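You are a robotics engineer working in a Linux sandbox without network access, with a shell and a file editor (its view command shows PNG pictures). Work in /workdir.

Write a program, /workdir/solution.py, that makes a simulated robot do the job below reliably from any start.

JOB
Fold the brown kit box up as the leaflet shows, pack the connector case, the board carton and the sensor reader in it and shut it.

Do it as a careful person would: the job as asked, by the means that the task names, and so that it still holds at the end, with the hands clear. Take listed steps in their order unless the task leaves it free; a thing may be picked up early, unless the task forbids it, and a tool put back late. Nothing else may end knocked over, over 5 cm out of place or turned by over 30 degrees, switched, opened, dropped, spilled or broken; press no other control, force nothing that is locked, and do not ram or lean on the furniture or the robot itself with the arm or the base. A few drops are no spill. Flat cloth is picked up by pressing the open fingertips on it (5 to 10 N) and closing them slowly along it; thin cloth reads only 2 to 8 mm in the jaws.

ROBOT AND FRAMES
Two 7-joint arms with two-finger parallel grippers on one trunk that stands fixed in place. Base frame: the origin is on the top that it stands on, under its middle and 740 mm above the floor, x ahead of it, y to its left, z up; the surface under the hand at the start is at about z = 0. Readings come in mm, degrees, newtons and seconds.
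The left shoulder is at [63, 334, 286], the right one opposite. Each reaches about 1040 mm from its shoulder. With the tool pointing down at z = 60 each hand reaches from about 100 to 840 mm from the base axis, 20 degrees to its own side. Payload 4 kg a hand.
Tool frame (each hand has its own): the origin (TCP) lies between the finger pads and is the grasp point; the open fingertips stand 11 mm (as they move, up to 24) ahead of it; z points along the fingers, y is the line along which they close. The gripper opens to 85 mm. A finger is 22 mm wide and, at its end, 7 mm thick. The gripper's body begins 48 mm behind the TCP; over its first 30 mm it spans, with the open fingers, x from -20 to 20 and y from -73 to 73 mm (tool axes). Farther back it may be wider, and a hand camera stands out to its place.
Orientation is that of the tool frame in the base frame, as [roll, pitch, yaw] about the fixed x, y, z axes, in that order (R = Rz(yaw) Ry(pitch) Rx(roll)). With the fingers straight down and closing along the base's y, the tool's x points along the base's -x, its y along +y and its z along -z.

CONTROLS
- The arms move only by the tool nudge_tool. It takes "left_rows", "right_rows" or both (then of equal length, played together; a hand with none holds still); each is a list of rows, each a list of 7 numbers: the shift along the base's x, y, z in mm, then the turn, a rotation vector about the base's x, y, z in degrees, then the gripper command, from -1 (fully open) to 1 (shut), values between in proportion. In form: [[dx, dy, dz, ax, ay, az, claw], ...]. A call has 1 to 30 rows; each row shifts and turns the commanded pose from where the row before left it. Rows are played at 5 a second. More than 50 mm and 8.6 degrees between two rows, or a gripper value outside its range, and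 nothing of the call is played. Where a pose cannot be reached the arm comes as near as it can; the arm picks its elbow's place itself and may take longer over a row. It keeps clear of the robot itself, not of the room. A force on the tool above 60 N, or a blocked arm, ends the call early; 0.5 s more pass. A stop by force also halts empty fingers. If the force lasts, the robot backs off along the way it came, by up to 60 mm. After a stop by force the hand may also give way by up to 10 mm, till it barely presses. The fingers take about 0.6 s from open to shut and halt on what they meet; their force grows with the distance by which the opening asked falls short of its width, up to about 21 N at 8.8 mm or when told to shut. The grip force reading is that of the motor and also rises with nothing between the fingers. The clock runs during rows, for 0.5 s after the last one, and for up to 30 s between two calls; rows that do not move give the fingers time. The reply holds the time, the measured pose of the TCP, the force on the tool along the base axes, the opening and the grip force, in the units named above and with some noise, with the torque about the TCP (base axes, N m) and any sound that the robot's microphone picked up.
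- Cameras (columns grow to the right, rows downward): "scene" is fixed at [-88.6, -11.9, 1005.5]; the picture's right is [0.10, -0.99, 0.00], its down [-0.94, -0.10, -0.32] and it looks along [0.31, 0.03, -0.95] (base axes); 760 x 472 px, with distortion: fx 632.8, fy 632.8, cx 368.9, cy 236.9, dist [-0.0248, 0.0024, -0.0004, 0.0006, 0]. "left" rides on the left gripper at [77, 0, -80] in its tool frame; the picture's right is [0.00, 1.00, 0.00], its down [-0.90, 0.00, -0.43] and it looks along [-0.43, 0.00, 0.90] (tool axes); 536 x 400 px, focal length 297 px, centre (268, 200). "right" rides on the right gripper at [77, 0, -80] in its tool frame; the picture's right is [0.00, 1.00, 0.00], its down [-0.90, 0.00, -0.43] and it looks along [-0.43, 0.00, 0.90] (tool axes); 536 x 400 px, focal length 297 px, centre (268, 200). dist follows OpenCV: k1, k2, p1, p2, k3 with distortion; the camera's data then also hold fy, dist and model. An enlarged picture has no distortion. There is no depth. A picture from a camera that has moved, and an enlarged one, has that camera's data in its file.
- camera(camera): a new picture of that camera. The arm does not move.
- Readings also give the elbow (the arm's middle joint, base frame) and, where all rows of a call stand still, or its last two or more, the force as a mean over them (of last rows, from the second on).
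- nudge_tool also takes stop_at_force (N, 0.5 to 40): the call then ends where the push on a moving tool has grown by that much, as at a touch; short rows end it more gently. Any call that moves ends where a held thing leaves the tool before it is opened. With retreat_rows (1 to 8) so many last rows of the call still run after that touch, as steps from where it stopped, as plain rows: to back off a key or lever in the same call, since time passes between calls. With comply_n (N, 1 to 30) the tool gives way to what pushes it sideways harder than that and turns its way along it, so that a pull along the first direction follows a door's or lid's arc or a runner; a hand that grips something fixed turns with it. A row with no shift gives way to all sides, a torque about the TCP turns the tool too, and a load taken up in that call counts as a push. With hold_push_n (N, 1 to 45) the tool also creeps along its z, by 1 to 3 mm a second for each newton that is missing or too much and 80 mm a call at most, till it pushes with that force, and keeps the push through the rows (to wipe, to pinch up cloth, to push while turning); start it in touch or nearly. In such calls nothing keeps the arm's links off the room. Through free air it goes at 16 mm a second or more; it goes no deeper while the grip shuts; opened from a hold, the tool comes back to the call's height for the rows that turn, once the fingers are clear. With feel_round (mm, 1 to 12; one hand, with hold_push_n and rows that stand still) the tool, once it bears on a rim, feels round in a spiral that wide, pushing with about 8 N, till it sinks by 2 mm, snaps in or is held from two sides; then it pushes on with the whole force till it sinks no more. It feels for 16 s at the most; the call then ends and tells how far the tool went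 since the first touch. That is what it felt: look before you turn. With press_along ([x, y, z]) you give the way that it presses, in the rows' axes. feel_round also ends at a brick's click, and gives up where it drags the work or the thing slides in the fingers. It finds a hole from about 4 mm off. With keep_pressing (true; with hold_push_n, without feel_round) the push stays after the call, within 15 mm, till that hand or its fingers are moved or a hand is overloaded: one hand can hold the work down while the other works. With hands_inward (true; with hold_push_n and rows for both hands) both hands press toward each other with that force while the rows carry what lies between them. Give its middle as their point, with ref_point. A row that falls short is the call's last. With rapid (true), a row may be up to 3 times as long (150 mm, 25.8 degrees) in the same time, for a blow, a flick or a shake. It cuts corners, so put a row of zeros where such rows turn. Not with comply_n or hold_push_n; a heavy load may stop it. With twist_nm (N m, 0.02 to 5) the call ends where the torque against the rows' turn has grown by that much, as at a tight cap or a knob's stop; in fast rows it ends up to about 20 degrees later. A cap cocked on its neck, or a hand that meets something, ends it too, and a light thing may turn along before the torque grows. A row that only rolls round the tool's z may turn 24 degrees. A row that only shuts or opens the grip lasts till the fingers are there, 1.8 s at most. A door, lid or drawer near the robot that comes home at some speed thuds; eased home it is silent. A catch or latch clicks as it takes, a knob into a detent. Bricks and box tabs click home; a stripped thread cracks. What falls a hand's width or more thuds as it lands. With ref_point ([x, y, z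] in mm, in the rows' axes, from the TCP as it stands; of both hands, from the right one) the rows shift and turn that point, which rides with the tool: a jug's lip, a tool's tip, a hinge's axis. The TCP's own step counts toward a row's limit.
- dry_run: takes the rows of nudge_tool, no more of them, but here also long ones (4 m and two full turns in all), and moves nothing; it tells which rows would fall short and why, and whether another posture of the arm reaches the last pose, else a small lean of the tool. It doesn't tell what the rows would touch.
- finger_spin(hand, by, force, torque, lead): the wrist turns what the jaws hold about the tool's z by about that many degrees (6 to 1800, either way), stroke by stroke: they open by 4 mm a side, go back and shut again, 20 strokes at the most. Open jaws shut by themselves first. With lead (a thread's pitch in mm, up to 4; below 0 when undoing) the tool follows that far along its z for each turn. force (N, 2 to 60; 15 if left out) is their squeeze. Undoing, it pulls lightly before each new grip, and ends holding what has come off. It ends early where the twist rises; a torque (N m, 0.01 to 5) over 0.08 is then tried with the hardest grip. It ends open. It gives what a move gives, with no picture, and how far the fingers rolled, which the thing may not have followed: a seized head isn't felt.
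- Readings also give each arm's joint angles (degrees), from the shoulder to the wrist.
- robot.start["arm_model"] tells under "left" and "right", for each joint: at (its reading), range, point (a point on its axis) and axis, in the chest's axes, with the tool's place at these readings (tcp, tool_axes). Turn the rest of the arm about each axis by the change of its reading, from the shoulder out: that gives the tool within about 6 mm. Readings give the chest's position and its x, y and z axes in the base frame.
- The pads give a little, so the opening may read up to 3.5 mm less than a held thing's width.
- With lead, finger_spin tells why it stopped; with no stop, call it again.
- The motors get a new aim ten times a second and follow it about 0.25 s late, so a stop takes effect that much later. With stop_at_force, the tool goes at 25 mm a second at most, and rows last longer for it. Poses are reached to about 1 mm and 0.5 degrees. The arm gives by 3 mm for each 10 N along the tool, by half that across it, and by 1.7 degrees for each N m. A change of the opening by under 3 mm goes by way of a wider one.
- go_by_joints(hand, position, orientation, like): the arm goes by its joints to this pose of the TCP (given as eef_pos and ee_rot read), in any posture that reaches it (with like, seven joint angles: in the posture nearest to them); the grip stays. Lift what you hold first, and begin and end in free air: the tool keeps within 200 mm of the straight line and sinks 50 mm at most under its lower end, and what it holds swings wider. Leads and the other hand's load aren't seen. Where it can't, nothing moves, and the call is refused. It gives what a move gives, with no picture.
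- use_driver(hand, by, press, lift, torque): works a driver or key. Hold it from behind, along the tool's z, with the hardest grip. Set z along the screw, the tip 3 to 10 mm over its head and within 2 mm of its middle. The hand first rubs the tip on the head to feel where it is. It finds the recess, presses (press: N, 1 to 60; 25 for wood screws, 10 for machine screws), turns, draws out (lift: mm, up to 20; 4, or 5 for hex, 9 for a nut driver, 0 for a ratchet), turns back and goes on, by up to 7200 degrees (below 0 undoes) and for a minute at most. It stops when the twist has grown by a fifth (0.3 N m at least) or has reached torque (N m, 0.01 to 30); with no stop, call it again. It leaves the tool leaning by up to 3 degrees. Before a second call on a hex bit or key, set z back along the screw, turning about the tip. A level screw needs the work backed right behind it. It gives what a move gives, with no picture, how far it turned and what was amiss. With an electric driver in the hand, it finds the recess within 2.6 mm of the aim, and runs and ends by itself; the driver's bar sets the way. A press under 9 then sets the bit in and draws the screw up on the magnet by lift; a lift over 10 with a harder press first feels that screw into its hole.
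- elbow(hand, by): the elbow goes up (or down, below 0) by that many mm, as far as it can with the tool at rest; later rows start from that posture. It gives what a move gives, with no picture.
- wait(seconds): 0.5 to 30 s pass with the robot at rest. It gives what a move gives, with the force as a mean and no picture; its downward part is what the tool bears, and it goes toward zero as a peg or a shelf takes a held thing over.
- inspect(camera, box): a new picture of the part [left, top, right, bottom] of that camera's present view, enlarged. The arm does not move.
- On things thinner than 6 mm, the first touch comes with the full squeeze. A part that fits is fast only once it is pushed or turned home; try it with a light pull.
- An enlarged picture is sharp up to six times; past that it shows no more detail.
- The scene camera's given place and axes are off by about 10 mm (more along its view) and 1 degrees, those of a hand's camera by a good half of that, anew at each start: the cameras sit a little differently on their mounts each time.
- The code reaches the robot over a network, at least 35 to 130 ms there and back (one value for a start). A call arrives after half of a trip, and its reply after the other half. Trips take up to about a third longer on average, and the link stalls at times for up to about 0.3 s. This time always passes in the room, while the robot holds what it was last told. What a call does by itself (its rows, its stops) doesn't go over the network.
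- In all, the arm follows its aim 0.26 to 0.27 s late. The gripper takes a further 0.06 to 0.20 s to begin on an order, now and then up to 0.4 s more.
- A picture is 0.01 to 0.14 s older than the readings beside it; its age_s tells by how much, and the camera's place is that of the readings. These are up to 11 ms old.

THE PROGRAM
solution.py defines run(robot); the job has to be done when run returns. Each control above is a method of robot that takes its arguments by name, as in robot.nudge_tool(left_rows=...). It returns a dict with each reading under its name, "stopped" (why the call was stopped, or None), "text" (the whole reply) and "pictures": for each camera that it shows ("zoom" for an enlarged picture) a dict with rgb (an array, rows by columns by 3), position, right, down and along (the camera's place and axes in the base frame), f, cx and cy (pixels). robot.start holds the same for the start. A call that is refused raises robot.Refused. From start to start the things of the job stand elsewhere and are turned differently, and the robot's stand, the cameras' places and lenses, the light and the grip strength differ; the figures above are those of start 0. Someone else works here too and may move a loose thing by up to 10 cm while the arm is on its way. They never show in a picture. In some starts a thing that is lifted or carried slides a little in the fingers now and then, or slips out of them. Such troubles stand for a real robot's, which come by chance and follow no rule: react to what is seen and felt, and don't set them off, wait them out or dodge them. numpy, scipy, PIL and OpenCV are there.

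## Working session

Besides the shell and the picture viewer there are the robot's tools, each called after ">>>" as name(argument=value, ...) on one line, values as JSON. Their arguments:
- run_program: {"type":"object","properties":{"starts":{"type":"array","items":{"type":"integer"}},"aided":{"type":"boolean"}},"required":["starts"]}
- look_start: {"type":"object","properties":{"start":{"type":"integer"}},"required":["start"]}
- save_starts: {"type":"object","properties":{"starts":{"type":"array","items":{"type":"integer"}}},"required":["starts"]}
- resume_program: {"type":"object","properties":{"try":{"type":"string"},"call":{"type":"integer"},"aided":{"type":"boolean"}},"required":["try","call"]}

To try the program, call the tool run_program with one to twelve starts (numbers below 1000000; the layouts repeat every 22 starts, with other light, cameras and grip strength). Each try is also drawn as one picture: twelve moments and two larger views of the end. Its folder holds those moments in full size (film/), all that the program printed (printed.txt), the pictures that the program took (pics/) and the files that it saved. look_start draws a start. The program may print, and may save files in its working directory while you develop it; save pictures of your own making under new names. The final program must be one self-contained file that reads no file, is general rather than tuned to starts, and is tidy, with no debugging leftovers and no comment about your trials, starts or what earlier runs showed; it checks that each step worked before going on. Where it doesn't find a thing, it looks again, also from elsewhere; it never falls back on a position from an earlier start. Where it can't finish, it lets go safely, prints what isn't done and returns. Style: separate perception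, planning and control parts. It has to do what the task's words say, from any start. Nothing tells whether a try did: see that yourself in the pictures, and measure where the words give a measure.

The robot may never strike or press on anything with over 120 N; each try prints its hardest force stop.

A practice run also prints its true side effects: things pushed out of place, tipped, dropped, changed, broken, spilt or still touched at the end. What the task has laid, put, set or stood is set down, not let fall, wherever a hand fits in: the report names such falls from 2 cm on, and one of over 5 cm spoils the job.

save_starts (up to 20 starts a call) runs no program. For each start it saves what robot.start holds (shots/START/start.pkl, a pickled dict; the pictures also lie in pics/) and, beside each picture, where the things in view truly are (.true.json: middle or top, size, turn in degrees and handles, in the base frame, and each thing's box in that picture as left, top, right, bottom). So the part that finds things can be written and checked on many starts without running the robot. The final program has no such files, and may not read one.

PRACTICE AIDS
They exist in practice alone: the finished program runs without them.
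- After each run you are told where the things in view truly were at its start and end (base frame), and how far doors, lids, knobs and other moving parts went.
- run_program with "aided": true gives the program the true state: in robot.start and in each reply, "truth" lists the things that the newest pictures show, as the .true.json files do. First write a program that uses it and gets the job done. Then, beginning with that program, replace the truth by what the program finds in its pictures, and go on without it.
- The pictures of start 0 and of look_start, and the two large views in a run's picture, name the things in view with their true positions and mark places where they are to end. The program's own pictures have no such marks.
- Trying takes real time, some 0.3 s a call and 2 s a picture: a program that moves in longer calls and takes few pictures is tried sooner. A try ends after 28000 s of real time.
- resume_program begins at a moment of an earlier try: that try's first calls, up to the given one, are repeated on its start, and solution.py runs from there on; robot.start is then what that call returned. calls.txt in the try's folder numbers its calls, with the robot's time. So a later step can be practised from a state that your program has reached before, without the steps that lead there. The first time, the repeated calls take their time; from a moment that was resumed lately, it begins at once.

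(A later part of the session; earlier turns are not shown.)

```bash
cd /workdir && cat fin/c_arm.py fin/d_plan.py
```

```text
# --------------------------------------------------------------------------
# Planning
# --------------------------------------------------------------------------

UPPER_ARM, FOREARM, WRIST = 421.0, 314.0, 310.0
LAMP_DIRECTION, LAMP_UNDERSIDE, LAMP_LEAN = heading(-42), 455.0, 0.18  # a panel over the bench's right end
LAMP_FROM_BENCH_END = 764.0  # along that direction, from the point of the left end that is abreast of the robot
TURNING_PLACES = [(270, 140), (200, 60), (330, 230)]  # for the left hand; mirrored for the right


def spheres_at(pose):
    """The gripper as spheres (x, y, z, radius)."""
    w, tip = pose.w, finger_length(pose.w)
    spheres = [(0, 0, -58, 22), (0, 0, -95, 42), (-22, 0, -105, 36), (77, 0, -92, 24), (52, 0, -108, 24)]
    for s in (-1, 1):
        spheres += [(0, s * (w / 2 + 3), tip - 11, 12), (0, s * (w / 2 + 5), tip - 28, 12),
                    (0, s * (w / 2 + 16), -22, 17), (0, s * (33 + 0.25 * w), -43, 20),
                    (0, s * (42 + 0.1 * w), -62, 21), (0, s * 25, -72, 23)]
    spheres = np.array(spheres, float)
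    return np.column_stack([pose.p + spheres[:, :3] @ pose.R.T, spheres[:, 3]])


def chain(a, b, radius, count):
    return np.column_stack([np.linspace(a, b, count), np.full(count, float(radius))])


def gap(a, b):
    """Smallest distance between two sets of spheres."""
    distance = np.linalg.norm(a[:, None, :3] - b[None, :, :3], axis=2)
    return float((distance - a[:, 3:] - b[:, 3]).min())


class Arm:
    """Kinematics of one arm; like the controller, it follows the tool with the least joint motion."""

    def __init__(self, model, chest):
        self.q0 = np.array(model["at"], float)
        self.points = np.array(model["point"], float) + chest
        self.axes = np.array([unit(a) for a in model["axis"]])
        self.tcp = np.array(model["tcp"], float) + chest
        self.tool = np.array(model["tool_axes"], float).T
        self.limits = np.array(model["range"], float)
        self.shoulder = self.points[1]
        self.column = chain(self.points[0] * [1, 1, 0], self.shoulder, 52, 7)

    def forward(self, q):
        R, t = np.eye(3), np.zeros(3)
        points, axes = np.empty((7, 3)), np.empty((7, 3))
        for i in range(7):
            points[i], axes[i] = R @ self.points[i] + t, R @ self.axes[i]
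            step = turn(axes[i] * (q[i] - self.q0[i]))
            t, R = step @ (t - points[i]) + points[i], step @ R
        return R @ self.tcp + t, R @ self.tool, points, axes

    def follow(self, q, pose, rounds=10, mobility=1.0):
        """Joint angles at a pose near that of q, or None."""
        for _ in range(rounds):
            p, R, points, axes = self.forward(q)
            error = np.r_[pose.p - p, 300 * cv2.Rodrigues(pose.R @ R.T)[0][:, 0]]
            if np.abs(error).max() < 0.5:
                return q
            J = np.vstack([np.cross(axes, p - points).T, 300 * axes.T]) * mobility
            step = mobility * (J.T @ np.linalg.solve(J @ J.T + 25 * np.eye(6), error))
            q = q + np.degrees(step * min(1.0, 0.4 / np.abs(step).max()))
        return None

    def posture(self, pose, elbow_limit):
        """Joint angles at a pose with the elbow up, but no farther than that toward the lamp; or None."""
        wrist = pose.p - WRIST * pose.R[:, 2] - self.shoulder
        span, side = np.linalg.norm(wrist), self.axes[0, 2]
        if not 200 < span < UPPER_ARM + FOREARM - 5:
            return None
        inner = np.degrees(np.arccos((UPPER_ARM ** 2 + span ** 2 - FOREARM ** 2) / (2 * UPPER_ARM * span)))
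        q2 = np.degrees(np.arccos(wrist[2] / span)) - inner
        q4 = np.degrees(np.arccos((span ** 2 - UPPER_ARM ** 2 - FOREARM ** 2) / (2 * UPPER_ARM * FOREARM)))
        cam, lean = cam_and_lean(pose.R)
        seed = np.array([side * azimuth(wrist), q2, 0, q4, 0, 180 - q2 - q4 + lean @ unit(wrist[:2]),
                         side * wrap(cam - azimuth(wrist))])
        q = self.follow(seed, pose, 30, np.array([1, 1, 0.6, 1, 1, 1, 2]))
        for _ in range(12):
            if q is None or self.forward(q)[2][3] @ LAMP_DIRECTION < elbow_limit:
                break
            q = self.follow(q + [0, 0, 7, 0, 0, 0, 0], pose, 30, np.array([1, 1, 0, 1, 1, 1, 2]))
        return q

    def slack(self, q):
        """Degrees left to the nearest joint limit."""
        return float(np.minimum(q - self.limits[:, 0], self.limits[:, 1] - q).min())

    def spheres(self, q, w):
        p, R, points, _ = self.forward(q)
        return np.vstack([spheres_at(Pose(p, R, w)), chain(p - 135 * R[:, 2], points[5], 47, 6),
                          chain(points[5], points[3], 52, 7), chain(points[3], points[1], 55, 8)[:-2]])

    def ease(self, point, room=285.0):
        """The least lean (base axes) that keeps the wrist that far from the shoulder with the fingertips at point."""
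        away = np.asarray(point, float)[:2] - self.shoulder[:2]
        return unit(away) * np.degrees(np.arcsin(np.clip((room - np.linalg.norm(away)) / 334, 0, 0.8)))


def between(a, b, t):
    return Pose(a.p + t * (b.p - a.p), turn(t * turn_vector(b.R @ a.R.T)) @ a.R, a.w + t * (b.w - a.w))


def subdivide(starts, ways, step, max_turn=8.0):
    """One pose a row for each hand; the hands reach their n-th waypoints together."""
    rows = {hand: [] for hand in ways}
    last = dict(starts)
    for i in range(max(len(way) for way in ways.values())):
        goal = {hand: way[min(i, len(way) - 1)] for hand, way in ways.items()}
        size = max(max(np.linalg.norm(goal[h].p - last[h].p) / step,
                       np.linalg.norm(turn_vector(goal[h].R @ last[h].R.T)) / max_turn) for h in ways)
        count = max(1, int(np.ceil(size - 1e-6)))
        for hand in ways:
            rows[hand] += [between(last[hand], goal[hand], (k + 1) / count) for k in range(count)]
        last.update(goal)
    return rows


Forecast = namedtuple("Forecast", "slack clearance q")


class Room:
    """The two arms and what they have to keep clear of."""

    def __init__(self, start):
        chest = np.array(start["chest position"], float)
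        self.arms = {hand: Arm(start["arm_model"][hand], chest) for hand in HANDS}
        self.post = np.vstack([chain([0, 0, 10], [0, 0, 70], 47, 3), chain([-10, 0, 92], [42, 0, 92], 30, 4),
                               chain([0, 0, 120], [-70, 0, 800], 26, 22)])
        self.leaflet, self.bench_end = Frame(370, 0, 0), 510.0  # as cramped as can be, until they are seen
        self.box = np.zeros((1, 3))  # points along its edges

    def lamp_distance(self):
        return LAMP_FROM_BENCH_END + self.bench_end * LAMP_DIRECTION[1]

    def posture(self, hand, pose, spare=0.0):
        return self.arms[hand].posture(pose, min(self.lamp_distance() - 125, 320) - spare)

    def body(self, q, widths):
        return np.vstack([self.post] + [part for hand, arm in self.arms.items()
                                        for part in (arm.column, arm.spheres(q[hand], widths[hand]))])

    def off_leaflet(self, points):
        u, v, z = self.leaflet.local(points).T
        across, up = polar(1.0, LEAFLET_LEAN)
        return np.maximum(z * up - u * across, np.abs(v) - LEAFLET_HALF_WIDTH - 10)

    def clearance(self, hand, body):
        """Distance of an arm from all that stands still."""
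        above = body[:, 2] - LAMP_UNDERSIDE
        short = self.lamp_distance() - body[:, :3] @ LAMP_DIRECTION
        lamp = np.where(above > 0, short - LAMP_LEAN * above, np.hypot(np.maximum(short, 0), above))
        return min((np.minimum(lamp, self.off_leaflet(body[:, :3])) - body[:, 3]).min(), gap(body, self.post),
                   gap(body, self.arms[other(hand)].column), gap(body[:-13], self.arms[hand].column))

    def forecast(self, rows, q, widths, floor=-np.inf):
        """Least joint slack and clearance along rows of poses, and the joint angles at their end."""
        q = dict(q)
        bodies = {hand: self.arms[hand].spheres(q[hand], widths[hand]) for hand in HANDS}
        slack = clearance = np.inf
        for i in range(len(next(iter(rows.values())))):
            for hand, poses in rows.items():
                arm = self.arms[hand]
                q[hand] = arm.follow(q[hand], poses[i])
                if q[hand] is None:
                    return Forecast(-np.inf, -np.inf, None)
                bodies[hand] = arm.spheres(q[hand], poses[i].w)
                slack = min(slack, arm.slack(q[hand]))
                clearance = min(clearance, self.clearance(hand, bodies[hand]))
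            clearance = min(clearance, gap(bodies[LEFT], bodies[RIGHT]))
            if min(slack, clearance) < floor:
                break
        return Forecast(slack, clearance, q)


def flying_height(points, hand, *poses):
    """For the fingertips to pass over these points anywhere from the hand's own side to the poses."""
    side = 1 if hand == LEFT else -1
    inmost = min([60.0] + [side * pose.p[1] for pose in poses]) - 70
    return points[side * points[:, 1] > inmost, 2].max(initial=43.0) + 15


def route(room, q, starts, goals, widths, heights, spare):
    """Joint moves (hand, pose, angles), one arm at a time, that take the hands to their goals with room to spare."""
    arms, stops, detours, sweeps = room.arms, {}, {}, {}
    for hand in HANDS:
        stops[hand, "start"] = starts[hand], q[hand]
        detours[hand] = [[]]
        goal = goals.get(hand, starts[hand])
        stops[hand, "goal"] = goal, room.posture(hand, goal, spare) if hand in goals else q[hand]
        for k, (x, y) in enumerate(TURNING_PLACES):
            place = np.array([x, y if hand == LEFT else -y, heights[hand] + 50])
            for name, pose in (("out", starts[hand]), ("in", goal)):
                via = Pose(place, tool_axes(cam_and_lean(pose.R)[0], arms[hand].ease(place)), pose.w)
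                stops[hand, (name, k)] = via, room.posture(hand, via)
            detours[hand] += [[("out", k)], [("in", k)], [("out", k), ("in", k)]]

    def sweep(hand, a, b):
        if (hand, a, b) not in sweeps:
            qa, qb = stops[hand, a][1], stops[hand, b][1]
            if qa is None or qb is None or arms[hand].slack(qb) < 1 and b != "goal":
                sweeps[hand, a, b] = -np.inf, []
            else:
                count = int(np.abs((qb - qa) * [1, 1, 1, 1, 0.5, 0.7, 0.3]).max() / 4) + 2
                bodies = [arms[hand].spheres(angles, widths[hand]) for angles in np.linspace(qa, qb, count)]
                sweeps[hand, a, b] = min(min(room.clearance(hand, body),
                                             (body[:, 2] - body[:, 3]).min() - heights[hand] + 30) for body in bodies[1:]), bodies
        return sweeps[hand, a, b]

    plans = []
    for first in goals:
        second = other(first)
        for a, b in itertools.product(detours[first], detours[second] if second in goals else [[]]):
            a = [(first, name) for name in a + ["goal"]]
            b = [(second, name) for name in b + ["goal"]] if second in goals else []
            plans += [a + b] + ([a[:-1] + b + a[-1:]] if len(a) > 1 and b else [])
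    best = -np.inf, None
    for plan in sorted(plans, key=len):
        at, score = {hand: "start" for hand in HANDS}, np.inf
        for hand, name in plan:
            own, bodies = sweep(hand, at[hand], name)
            score = min(score, own)
            if score > best[0]:
                still = arms[other(hand)].spheres(stops[other(hand), at[other(hand)]][1], widths[other(hand)])
                score = min([score] + [gap(body, still) for body in bodies[1:]])
            if score <= best[0]:
                break
            at[hand] = name
        else:
            best = score + 1, plan
            if score > 6:
                break
    if best[0] < -3:
        raise Fault("no free way for the hands")
    return [(hand, *stops[hand, name]) for hand, name in best[1]]



RESTS = {LEFT: Pose(np.array([290.0, 290.0, 210.0]), tool_axes(0), FULL_OPENING),
         RIGHT: Pose(np.array([235.0, -245.0, 185.0]), tool_axes(-45), FULL_OPENING)}


def lookout(room, hand, now, target):
    """A pose on the hand's own side, turned as little as may be, from which its camera sees the target above the fingers."""
    p, cam = target * [1, 1, 0] + [0, 115 if hand == LEFT else -115, 180], cam_and_lean(now.R)[0]
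    for turned in (0, 30, -30, 60, -60):
        lean = np.zeros(2)
        for _ in range(4):
            R = tool_axes(cam + turned, lean)
            lean = lean + np.degrees(R @ unit([-0.22, 0, 1]) - unit(target - p - R @ [77, 0, -80]))[:2]
            lean *= min(1.0, 13 / np.linalg.norm(lean))
        pose = Pose(p, tool_axes(cam + turned, lean), now.w)
        q = room.posture(hand, pose)
        if q is not None and room.arms[hand].slack(q) > 4 and abs(q[6]) < 160:
            break
    return pose


FOLDING_PLACE, PACKING_PLACE = Frame(232, -30, 0), Frame(240, -52, 0)  # where both hands reach every crease
WING_U, WING_V = 102.6, 160.0
Carry = namedtuple("Carry", "frames grips spare")  # grips: the camera side and the added lean of each hand


def clamp(room, frame, grips, clear, height):
    """Both hands with their shut fingers that far from the wings' edges, hardly leaning across those."""
    poses = {}
    for hand, s in ((LEFT, -1), (RIGHT, 1)):
        cam, extra = grips[hand]
        point = (s * (WING_U + PAD_HALF_WIDTH + clear), WING_V, height)
        lean = room.arms[hand].ease(frame.world(point)) @ frame.axes[:2, :2]
        poses[hand] = frame.tip(point, cam, (s * np.clip(s * lean[0], -5, 2), np.clip(lean[1] + extra, -20, 20)))
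    return poses


def carry_frames(room, start, goal, lead, fingers):
    """The blank's way, shifted lead times as fast as it is turned; it and that much beside its wings keep off the leaflet."""
    frames, outline = [], np.vstack([BLANK_CORNERS, [(s * (WING_U + fingers), WING_V, 0) for s in (-1, 1)]])
    for t in np.linspace(0, 1, 17)[1:]:
        frame = Frame(*start.toward(goal, min(1.0, lead * t)).centre[:2], start.toward(goal, t).yaw)
        over = room.leaflet.local(frame.world(outline))[:, 0].max() + 6
        frames.append(Frame(*(frame.centre - max(over, 0) * room.leaflet.axes[:, 0])[:2], frame.yaw))
    return frames


def plan_carry(room, start, goal):
    """How to slide the blank between both hands."""
    best = -3.0, None
    choices = (24, 18, 10), (0, 180), (0, 12), (1.0, 1.3, 1.7), (0, 60), (0, 180)
    for fingers, left, extra, lead, spare, right in itertools.product(*choices):
        frames, grips = carry_frames(room, start, goal, lead, fingers), {LEFT: (left, 0), RIGHT: (right, extra)}
        first = clamp(room, start, grips, 8, 55)
        q = {hand: room.posture(hand, first[hand], spare) for hand in HANDS}
        if any(angles is None for angles in q.values()):
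            continue
        way = [clamp(room, start, grips, 8, 0)] + [clamp(room, frame, grips, 0, 0) for frame in frames]
        rows = subdivide(first, {hand: [poses[hand] for poses in way] for hand in HANDS}, 39.0)
        slack, clearance, _ = room.forecast(rows, q, dict.fromkeys(HANDS, 0.0), best[0] / 3)
        if min(3 * slack, clearance) > best[0] + 0.5:
            best = min(3 * slack, clearance), Carry(frames, grips, spare)
        if best[0] > (7 if fingers > 20 else 0):
            break
    if best[1] is None:
        raise Fault("no way to slide the blank")
    return best[1]


def off_blank(frames, point):
    """How far a point on the bench is from the flat blank in any of these places."""
    return min(-cv2.pointPolygonTest(np.float32(panel.outline), tuple(frame.local(point)[:2].tolist()), True)
               for frame in frames for panel in PANELS.values())


def spare_room(place, way, point):
    """How far a point is from all that the blank and the fingers need at their working place and on the way there."""
    fingers = [np.linalg.norm(frame.world((s * (WING_U + 18), WING_V, 0))[:2] - point[:2]) - 20 for frame in way for s in (-1, 1)]
    return min([off_blank([place], point) - 42] + fingers + [off_blank([frame], point) - 6 for frame in way[1:]])


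def item_spheres(name, frame, z=0.0):
    points = item_points(name, frame, z + 9.5, 6)
    return np.column_stack([points, np.full(len(points), 8.0)])


def box_spheres(frame, angles):
    points = Shape(frame, angles).points[::2]
    return np.column_stack([points, np.zeros(len(points))])


GRIP_HEIGHT, OVER_WALL = 4.0, 49.0  # of the fingertips over an item's underside; of that over the bench
PARKING = [Frame(x, y, 90) for x, y in ((322, 278), (322, 355), (325, -245), (240, 285), (240, 360), (245, -245))]
SLOTS = {"connector case": (-42.0, 3.0), "board carton": (34.0, 3.0), "sensor reader": (-8.0, 6.0)}
LAST_ITEM = "sensor reader"
PITCHES = [0] + [sign * pitch for pitch in (4, 9, 14, 20, 27, 36, 45) for sign in (1, -1)]
Grip = namedtuple("Grip", "hand cam pitch width spare")  # cam in the item's axes; pitch leans the wrist to the camera side
Stage = namedtuple("Stage", "frame z")


def slot(box, name, items):
    """Where an item goes in the box; the last one goes midway between the others."""
    u, v = SLOTS[name]
    if name == LAST_ITEM:
        u += np.mean([box.local(frame.centre)[0] - SLOTS[each][0] for each, frame in items.items() if each != name])
    return Frame(*box.world((u, v, 0))[:2], box.yaw)


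def is_inside(box, name, frame):
    """Whether an item lies in the box, clear of where the wings and the flap have to go."""
    points = box.local(item_points(name, frame, 0))
    return bool((np.abs(points[:, 0]) < 70).all() and (np.abs(points[:, 1] - 3) < 50).all())


def approach_opening(grip):
    return min(grip.width + 16, FULL_OPENING)


def holding(grip, stage, w):
    """The hand's pose with the item at that stage."""
    lean = grip.pitch * heading(grip.cam)[:2]
    return stage.frame.tip((0, 0, stage.z + GRIP_HEIGHT), grip.cam, lean, grip.width)._replace(w=w)


def alike(a, b, distance, angle):
    """Whether an item lies much the same in two frames."""
    return np.linalg.norm(a.centre - b.centre) < distance and abs(wrap(a.yaw - b.yaw, 180)) < angle


def free_parking(room, name, place, way, others):
    """Places on the bench where an item is out of the way."""
    return [frame for frame in PARKING if gap(item_spheres(name, frame), others) > 14
            and all(spare_room(place, way, point) > 8 and room.off_leaflet(point[None]) > 14
                    for point in item_spheres(name, frame)[::3, :3])]


def low_ways(grip, start, goal, box):
    """Ways for an item, the lower ones first; from behind the raised lid they lead round its far edge."""
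    ways, middle = [], start.toward(goal, 0.5)
    wide = Frame(280, np.clip(middle.centre[1], -150, 150), middle.yaw)  # away from the shoulders
    for z in (10.0, 26.0, OVER_WALL):
        ways += [[Stage(frame, z) for frame in frames] for frames in ((start, goal), (start, wide, goal))]
    for u, z in ((122, OVER_WALL), (117, OVER_WALL), (122, 62.0), (122, 80.0)):
        beside = [Frame(*box.world((*at, 0))[:2], box.yaw - grip.cam) for at in ((u - 25, 265), (u, 200), (u, 30))]
        ways.append([Stage(start, OVER_WALL)] + [Stage(frame, z) for frame in beside] + [Stage(goal, OVER_WALL)])
    return ways


def high_ways(grip, start, goal, box):
    return [[Stage(start, 150.0), Stage(goal, 150.0)]]


def grip_options(room, name, start, goals, hands, cams, failed):
    """Pairs of a grip and an end stage, the plainest first; grips that have failed come later."""
    options = []
    for hand, cam, pitch, goal in itertools.product(hands, cams, PITCHES, goals):
        for spare, about in itertools.product((15, 80, 150) if hand == RIGHT else (0,), (0, 180)):
            grip = Grip(hand, cam, pitch, ITEMS[name][0 if cam % 180 else 1], spare)
            end = Frame(*goal.frame.centre[:2], goal.frame.yaw + about)
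            cost = (abs(pitch) + spare / 15 + 8 * (cam % 180 == 0) + 15 * failed.count(grip) + 40 * (hand != nearer_hand(start.frame))
                    + 2 * np.linalg.norm(room.arms[hand].ease(end.centre)) + start.frame.apart(end, 70) / 12)
            options.append((cost, grip, Stage(end, goal.z)))
    return [option[1:] for option in sorted(options, key=lambda option: option[0])]


def nearer_hand(frame):
    return LEFT if frame.centre[1] > 0 else RIGHT


def plan_move(room, name, start, options, box, things):
    """The first grip of the options, with its stages, that takes an item from the start to the end; or None."""
    resting, postures = {hand: room.posture(hand, RESTS[hand]) for hand in HANDS}, {}

    def above(grip, stage):
        pose = holding(grip, stage, approach_opening(grip))
        return raised(pose, flying_height(things, grip.hand, pose) + 10)

    def passes(grip, q, stages):
        way = [holding(grip, stage, grip.width) for stage in stages] + [above(grip, stages[-1])]
        rows = subdivide({grip.hand: above(grip, stages[0])}, {grip.hand: way}, 35.0)
        slack, clearance, _ = room.forecast(rows, {**resting, grip.hand: q}, dict.fromkeys(HANDS, FULL_OPENING), 2)
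        return slack > 2 and clearance > 2

    def posture_over(grip, stage):
        """Joint angles for the hand over that stage, if it can also go down to it."""
        key = grip, *stage.frame.centre, stage.frame.yaw
        if key not in postures:
            body = spheres_at(holding(grip, stage, approach_opening(grip)))
            free = gap(body[:5], things) > 3 and (stage.z > 0 or gap(body, things[things[:, 2] > 6]) > -3)
            q = room.posture(grip.hand, above(grip, stage), grip.spare) if free else None
            postures[key] = q if q is not None and passes(grip, q, [stage]) else None
        return postures[key]

    def unhindered(grip, stages):
        for a, b in zip(stages, stages[1:]):
            for t in np.linspace(0, 1, int(a.frame.apart(b.frame, 70) / 12) + 2):
                stage = Stage(a.frame.toward(b.frame, t), a.z + t * (b.z - a.z))
                item = item_spheres(name, *stage)
                if (room.off_leaflet(item[:, :3]).min() < 12 or gap(item, room.post) < 8
                        or gap(np.vstack([item, spheres_at(holding(grip, stage, grip.width))]), things) < 3):
                    return False
        return True

    for ways, (grip, end) in itertools.product((low_ways, high_ways), options):
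        q = posture_over(grip, start)
        if q is not None and posture_over(grip, end) is not None:
            for way in ways(grip, start.frame, end.frame, box):
                if unhindered(grip, way) and passes(grip, q, [start] + way + [end]):
                    return grip, [start] + way + [end]
    return None
```

```bash
cd /workdir && cat fin/e_rig.py fin/g_job.py
```

```text
# --------------------------------------------------------------------------
# Control
# --------------------------------------------------------------------------

def claw(opening):
    return float(np.clip(1 - 2 * opening / FULL_OPENING, -1, 1))


class Rig:
    """Moves the hands along waypoints and keeps track of what they were last told."""

    def __init__(self, robot, room):
        self.robot, self.room, self.reply, self.sounds = robot, room, robot.start, []
        self.aim = {hand: self.measured(hand) for hand in HANDS}
        self.sag = {hand: np.zeros(3) for hand in HANDS}  # from the controller's aim to ours

    def measured(self, hand):
        R = Rotation.from_euler("xyz", self.reply[hand + "_ee_rot"], degrees=True).as_matrix()
        width = float(np.clip(self.reply[hand + "_width"], 0, FULL_OPENING))
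        return Pose(np.array(self.reply[hand + "_eef_pos"], float), R, width)

    def force(self, hand):
        return np.array(self.reply[hand + "_ft_force"], float)

    def joints(self):
        return {hand: np.array(self.reply[hand + "_joint angles"], float) for hand in HANDS}

    def widths(self):
        return {hand: self.measured(hand).w for hand in HANDS}

    def call(self, name, **arguments):
        try:
            reply = getattr(self.robot, name)(**arguments)
        except self.robot.Refused as refusal:
            raise Fault(f"{name} was refused: {refusal}") from refusal
        if "left_eef_pos" in reply:
            self.reply = reply
        self.sounds += [word for line in reply["text"].splitlines() if "heard" in line for word in re.findall(r"\w+", line)]
        return reply

    def view(self, hand):
        picture = self.call("camera", camera=hand)["pictures"][hand]
        return View(hand, picture, self.room.body(self.joints(), self.widths()))

    def trim(self, *hands):
        """Count the next rows from where the hands truly are, which makes up for the arms' sag."""
        for hand in hands:
            self.sag[hand] = self.sag[hand] + self.measured(hand).p - self.aim[hand].p
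            self.aim[hand] = self.measured(hand)._replace(w=self.aim[hand].w)

    def restart(self):
        """After a stop the controller aims at where the hands are."""
        for hand in HANDS:
            pose = self.measured(hand)
            self.aim[hand] = Pose(pose.p + self.sag[hand], pose.R, self.aim[hand].w)

    def go(self, ways, step=39.0, settle=0, **options):
        """Play waypoints (a pose or a list of them for each hand), step mm a row, then settle rows at rest."""
        ways = {hand: [way] if isinstance(way, Pose) else list(way) for hand, way in ways.items()}
        rows = subdivide({hand: self.aim[hand] for hand in ways}, ways, step)
        self.play({hand: poses + poses[-1:] * settle for hand, poses in rows.items()}, **options)

    def play(self, rows, carrying=False, **options):
        """Card that brushes both fingers counts as a held thing, so its leaving only matters when carrying."""
        while rows:
            steps = {}
            for hand, poses in rows.items():
                poses = [self.aim[hand]] + poses[:MAX_ROWS]
                steps[hand + "_rows"] = [[*map(float, b.p - a.p), *map(float, turn_vector(b.R @ a.R.T)), claw(b.w)]
                                         for a, b in zip(poses, poses[1:])]
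            reply = self.call("nudge_tool", **steps, **options)
            self.aim.update({hand: poses[:MAX_ROWS][-1] for hand, poses in rows.items()})
            if reply["stopped"] or "out of reach" in reply["text"]:
                self.restart()
                row = re.search(r"row (\d+)", reply["stopped"] or "")
                if carrying or not row or "left the tool" not in reply["stopped"]:
                    raise Fault(reply["stopped"] or "a pose was out of reach")
                done = min(int(row.group(1)), len(next(iter(rows.values())))) - 1
                first = subdivide(self.aim, {hand: [poses[done]] for hand, poses in rows.items()}, 20.0)
                rows = {hand: first[hand] + poses[done + 1:] for hand, poses in rows.items()}
            else:
                rows = {hand: poses[MAX_ROWS:] for hand, poses in rows.items() if poses[MAX_ROWS:]}

    def press(self, hand, force):
        """Press down with a hand and keep that up until it moves again."""
        still = [[0.0] * 6 + [claw(self.aim[hand].w)]] * 5
        self.call("nudge_tool", **{hand + "_rows": still}, hold_push_n=force, press_along=[0, 0, -1], keep_pressing=True)

    def swing(self, hand, pose, q):
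        """Move one arm by its joints."""
        self.call("go_by_joints", hand=hand, position=[float(a) for a in pose.p], like=[float(a) for a in q],
                  orientation=[float(a) for a in Rotation.from_matrix(pose.R).as_euler("xyz", degrees=True)])
        self.aim[hand], self.sag[hand] = pose._replace(w=self.aim[hand].w), np.zeros(3)
        if self.reply["stopped"]:
            self.restart()
            raise Fault(self.reply["stopped"])

    def forecast(self, ways):
        return self.room.forecast(subdivide(self.aim, ways, 39.0), self.joints(), self.widths())

    def fly(self, goals, spare=0.0, lowest=0.0):
        """Take the hands through free air to the goals, the right elbow by spare mm more off the lamp."""
        room = self.room
        heights = {hand: max(lowest, flying_height(room.box, hand, self.aim[hand], goals.get(hand, self.aim[hand]))) for hand in HANDS}

        def aloft(hand, pose):
            return raised(pose, max(0.0, heights[hand] + 24 - pose.p[2]))

        def risen(hand):
            """Straight above where a hand is; stood upright if its wrist would meet something."""
            pose = aloft(hand, self.aim[hand])
            upright = pose._replace(R=tool_axes(cam_and_lean(pose.R)[0], room.arms[hand].ease(pose.p)))
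            return max(pose, upright, key=lambda goal: min(0, *self.forecast({hand: [goal]})[:2]))
        up = {hand: risen(hand) for hand in goals}
        above = {hand: aloft(hand, goal) for hand, goal in goals.items()}
        postures = {hand: room.posture(hand, pose, spare) for hand, pose in above.items()}
        if any(q is None for q in postures.values()):
            raise Fault("a pose is out of reach")
        direct = {hand: [up[hand], above[hand], goals[hand]] for hand in goals}
        slack, clearance, q = self.forecast(direct)
        if slack > 2 and clearance > 5 and all(np.abs(q[h] - postures[h])[[0, 2]].max() < 6 for h in goals):
            return self.go(direct, settle=1)
        if any(up[hand].p[2] > self.aim[hand].p[2] + 2 for hand in goals):
            self.go(up)
        widths = {hand: max(self.aim[hand].w, goals.get(hand, self.aim[hand]).w) for hand in HANDS}
        for hand, pose, q in route(room, self.joints(), self.aim, above, widths, heights, spare):
            self.swing(hand, pose, q)
        self.go(goals, settle=1)

    def lift(self, *hands, by=45.0):
        self.go({hand: [raised(self.aim[hand], 9), raised(self.aim[hand], by)] for hand in hands}, 20)

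    def lower(self, hand, goal):
        """Take what a hand holds down till it bears, a little past the goal at the most; tell how far above that it is."""
        with contextlib.suppress(Fault):
            self.go({hand: raised(goal, -4)}, 5, carrying=True, stop_at_force=4)
        return self.aim[hand].p[2] - goal.p[2]

    def withdraw(self):
        """Let go of whatever is in the fingers, and lift the hands that are low as far as they go freely."""
        for hand in HANDS:
            width = self.measured(hand).w
            if width > self.aim[hand].w + 3:
                with contextlib.suppress(Fault):
                    self.go({hand: self.aim[hand]._replace(w=min(width + 8, FULL_OPENING))}, settle=3)
        for hand in sorted(HANDS, key=lambda hand: self.force(hand)[2]):
            if self.aim[hand].p[2] < 150:
                with contextlib.suppress(Fault):
                    self.go({hand: raised(self.aim[hand], 60)}, 5, stop_at_force=25)


# --------------------------------------------------------------------------
# The job
# --------------------------------------------------------------------------

SURVEY_PLACES = [((250, 170), (250, -110)), ((260, 300), (260, -10)), ((220, 90), (220, -200))]  # of the two hands
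SURVEY_TURNS = [((180, 180), 8), ((-90, 90), 0), ((0, 0), 0)]  # the camera side of each hand, and their lean
BASE_MIDDLE, LID_MIDDLE = (0, 0, 0), (0, 120, 0)

# least: the angles that show it done; outcomes: how the card may stand after it; hidden: no picture can show all of it
Fold = namedtuple("Fold", "what skill arguments place target least outcomes hidden", defaults=[False])


def wall_folds():
    for side in SIDES:
        name = f"{side} side"
        yield Fold(f"fold up the {name}", Folder.crease, [name], FOLDING_PLACE, BASE_MIDDLE, {name: 82},
                   [{name: 87, f"{side} front ear": -39, f"{side} back ear": -39}])
    for name in EARS:
        yield Fold(f"fold in the {name}", Folder.ear, [name], FOLDING_PLACE, BASE_MIDDLE, {name: 73},
                   [{name: 82, PANELS[name].parent: 80}])
    for side in SIDES:
        name = f"{side} side"
        yield Fold(f"stand the {name} upright", Folder.stand, [name], FOLDING_PLACE, BASE_MIDDLE, {name: 83}, [{name: 87}])
    rolled, *sprung = (dict(zip(ROOF, angles)) for angles in ((89, 80, 99), (51, 57, 33), (36, 1, 1), (60, 27, 16)))
    held = {f"{side} {part}": 89 for side in SIDES for part in ("side", "front ear")}
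    yield Fold("roll the front wall over the ears", Folder.roll_front, [], FOLDING_PLACE, BASE_MIDDLE, {"front wall": 83},
               [{**rolled, **held}] + sprung, hidden=True)


def lid_folds():
    for name, least, rest in (("far wing", 84, 88), ("flap", 38, 55), ("near wing", 84, 88)):
        yield Fold(f"fold the lid's {name}", Folder.crease, [name], PACKING_PLACE, LID_MIDDLE, {name: least}, [{name: rest}])
    yield Fold("raise the back wall", Folder.back_wall, [], PACKING_PLACE, BASE_MIDDLE, {"back wall": 28},
               [{"back wall": 41, "lid": 0}])


SHUT = Fold("shut the lid and tuck its flap in", Folder.shut, [], PACKING_PLACE, BASE_MIDDLE, {"back wall": 80, "lid": 85},
            [{"back wall": 87, "lid": 91, "flap": 88}, {"back wall": 45, "lid": 35, "flap": 55}])


class Job:
    def __init__(self, robot):
        self.room, self.sight = Room(robot.start), Sight()
        self.rig = Rig(robot, self.room)
        self.failed_grips = []

    def stages(self):
        """What there is to do, in its order."""
        def folding(folds):
            return [(fold.what, functools.partial(self.fold, fold)) for fold in folds]
        return ([("find the things", self.begin), ("make room for the folding", self.line_up)]
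                + folding(wall_folds()) + folding(lid_folds())
                + [(f"pack the {name}", functools.partial(self.pack, name)) for name in ITEMS] + folding([SHUT]))

    def attempt(self, motion, *arguments):
        """Tell whether a motion went as planned; if not, the hands are let free."""
        try:
            motion(*arguments)
        except Fault as fault:
            print("A motion failed:", fault)
            self.rig.withdraw()
            return False
        return True

    # Looking

    def views(self, hands):
        return self.sight.adjusted([self.rig.view(hand) for hand in hands])

    def begin(self):
        self.rig.go({hand: pose._replace(p=np.array([min(pose.p[0], x), pose.p[1], max(pose.p[2], 290)]))
                     for (hand, pose), x in zip(self.rig.aim.items(), (400, 290))})
        views = self.survey()
        leaflet, _ = find_leaflet(views)
        self.room.leaflet = Frame(*leaflet.world((-3, 0, 0))[:2], leaflet.yaw)
        self.room.bench_end = find_bench_end(views) or self.room.bench_end

    def survey(self, outcomes=()):
        """Look over the bench from above, and from other places too till everything is found."""
        rig, sight, views = self.rig, self.sight, []
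        missing = ["box"]
        for places in SURVEY_PLACES:
            for cams, lean in SURVEY_TURNS:
                poses = {hand: Pose(np.array([*place, 290.0]), tool_axes(cam, (lean, 0)), FULL_OPENING)
                         for hand, place, cam in zip(HANDS, places, cams)}
                self.attempt(rig.fly, poses, 0, 260)
                views += [rig.view(hand) for hand in HANDS]
            if sight.find_box(sight.adjusted(views), outcomes):
                self.room.box = Shape(sight.box, sight.angles).points
                missing = sight.follow_items(views)
                if not missing:
                    return views
        raise Fault(f"not found: {', '.join(missing)}")

    def look(self, box, target, outcomes=()):
        """Look with both hands at a point of the box, which should be in that frame; search for what is not seen."""
        rig, sight = self.rig, self.sight
        self.room.box = np.vstack([Shape(box, angles).points for angles in sight.guesses(outcomes)])
        self.attempt(rig.fly, {hand: lookout(self.room, hand, rig.aim[hand], box.world(target)) for hand in HANDS})
        views = self.views(HANDS)
        if not sight.follow_box(views, outcomes, box) or sight.follow_items(views):
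            self.survey(outcomes)
        self.room.box = Shape(sight.box, sight.angles).points

    def confirm(self, hands):
        if self.sight.has_moved(self.views(hands)):
            raise Fault("the box is not where it was")

    def folder(self):
        return Folder(self.rig, self.sight.box, self.sight.angles, self.confirm)

    # The items

    def obstacles(self, name):
        sight = self.sight
        return np.vstack([box_spheres(sight.box, sight.angles)]
                         + [item_spheres(each, frame) for each, frame in sight.items.items() if each != name])

    def pick_and_place(self, name, grip, stages):
        """Take a last look at an item from just above it, move it, and see where it has come to lie."""
        rig, sight, start = self.rig, self.sight, stages[0].frame
        rig.go({grip.hand: raised(holding(grip, stages[0], approach_opening(grip)), 24)}, 25, 1)
        seen, likeness = sight.measure_item(self.views([grip.hand]), name, start.centre)
        if likeness < 0.4 or not alike(seen, start, 10, 10):
            raise Fault(f"the {name} is not where it was")
        seen = Frame(*seen.centre[:2], start.yaw + wrap(seen.yaw - start.yaw, 180))
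        move_item(rig, grip, [stage._replace(frame=seen) for stage in stages[:2]] + stages[2:])
        sight.items[name] = stages[-1].frame
        sight.follow_item(self.views([grip.hand]), name)
        if sight.items[name] is None:
            raise Fault(f"the {name} is not where it was put")

    def carry(self, name, goals, hands, cams):
        """Try to move an item to one of the goals; tell whether there was a way."""
        sight = self.sight
        start = Stage(sight.items[name], sight.floor(sight.items[name].centre))
        for _ in range(8):
            options = grip_options(self.room, name, start, goals, hands, cams, self.failed_grips)
            plan = plan_move(self.room, name, start, options, sight.box, self.obstacles(name))
            if plan is None:
                break
            grip, stages = plan
            above = raised(holding(grip, start, approach_opening(grip)), 70)
            if not self.attempt(self.rig.fly, {grip.hand: above, other(grip.hand): RESTS[other(grip.hand)]}, grip.spare):
                self.failed_grips.append(grip)
                continue
            if not self.attempt(self.pick_and_place, name, grip, stages):
                self.failed_grips.append(grip)
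                sight.items[name] = None
                self.survey()
            return True
        return False

    def park(self, name, way=(), own_side=False):
        frame = self.sight.items[name]
        hands = [nearer_hand(frame)] if own_side else HANDS
        places = [Stage(place, 0.0) for place in free_parking(self.room, name, FOLDING_PLACE, way, self.obstacles(name))
                  if nearer_hand(place) in hands and not alike(place, frame, 15, 15)]
        return self.carry(name, places, hands, (90, -90, 0, 180))

    def line_up(self):
        """While the blank is flat, lay the items where they are easy to pack from, the farthest first."""
        sight = self.sight
        for name in 2 * sorted(ITEMS, key=lambda name: -np.linalg.norm(sight.items[name].centre)):
            if not any(alike(sight.items[name], place, 30, 90) for place in PARKING[:3]):
                self.park(name, [sight.box] + plan_carry(self.room, sight.box, FOLDING_PLACE).frames, own_side=True)

    def is_packed(self, name):
        return self.sight.angles["front wall"] > 60 and is_inside(self.sight.box, name, self.sight.items[name])

    def clear(self, way=()):
        """Move the items that lie where the blank or the fingers have to go."""
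        for _ in range(8):
            hindering = [name for name, frame in self.sight.items.items() if not self.is_packed(name)
                         and min(spare_room(FOLDING_PLACE, way, point) for point in item_points(name, frame, 0, 6)[::3]) < 6]
            if not hindering:
                return
            if not any(self.park(name, way) for name in hindering):
                break
        raise Fault("an item is in the way")

    def pack(self, name):
        sight = self.sight
        cams = (0, 180) if name == LAST_ITEM else (90, -90)  # it goes between the others, held by its ends
        for _ in range(6):
            if self.is_packed(name):
                return
            if not (self.carry(name, [Stage(slot(sight.box, name, sight.items), CARD)], HANDS, cams) or self.park(name)):
                raise Fault(f"the {name} is out of reach")
            self.look(sight.box, BASE_MIDDLE)
        if not self.is_packed(name):
            raise Fault(f"the {name} is not in the box")

    # The box

    def bring(self, place):
        """Slide the box to a working place: by its wings while they are flat, later by its front wall."""
        sight = self.sight
        for _ in range(5):
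            if sight.box.apart(place, 100) < 14:
                return
            if sight.angles["front wall"] > 83:
                moved = self.attempt(self.folder().drag, place)
            else:
                self.clear([sight.box] + plan_carry(self.room, sight.box, place).frames)
                moved = self.attempt(self.folder().slide, plan_carry(self.room, sight.box, place))
            self.look(place if moved else sight.box, (0, 45, 0))
        raise Fault("the box cannot be brought to where both hands reach it")

    def fold(self, fold):
        """Use a skill till the pictures show it done; each repeat makes a little less do."""
        sight = self.sight
        for leeway in (0, 2, 4, 6, 8):
            self.bring(fold.place)
            self.clear()
            felt_right = self.attempt(fold.skill, self.folder(), *fold.arguments)
            self.look(sight.box, fold.target, fold.outcomes)
            looks_right = all(sight.angles[name] >= least - leeway for name, least in fold.least.items())
            if looks_right and (felt_right or not fold.hidden or leeway > 2):
                return
        raise Fault("the card does not stay where it should")


def run(robot):
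    job = Job(robot)
    stages = job.stages()
    for k, (_, stage) in enumerate(stages):
        try:
            stage()
        except Fault as fault:
            job.rig.withdraw()
            print(f"Stopped: {fault}. Not done: {'; '.join(what for what, _ in stages[k:])}.")
            return
    print("The box is folded, packed and shut.")
```

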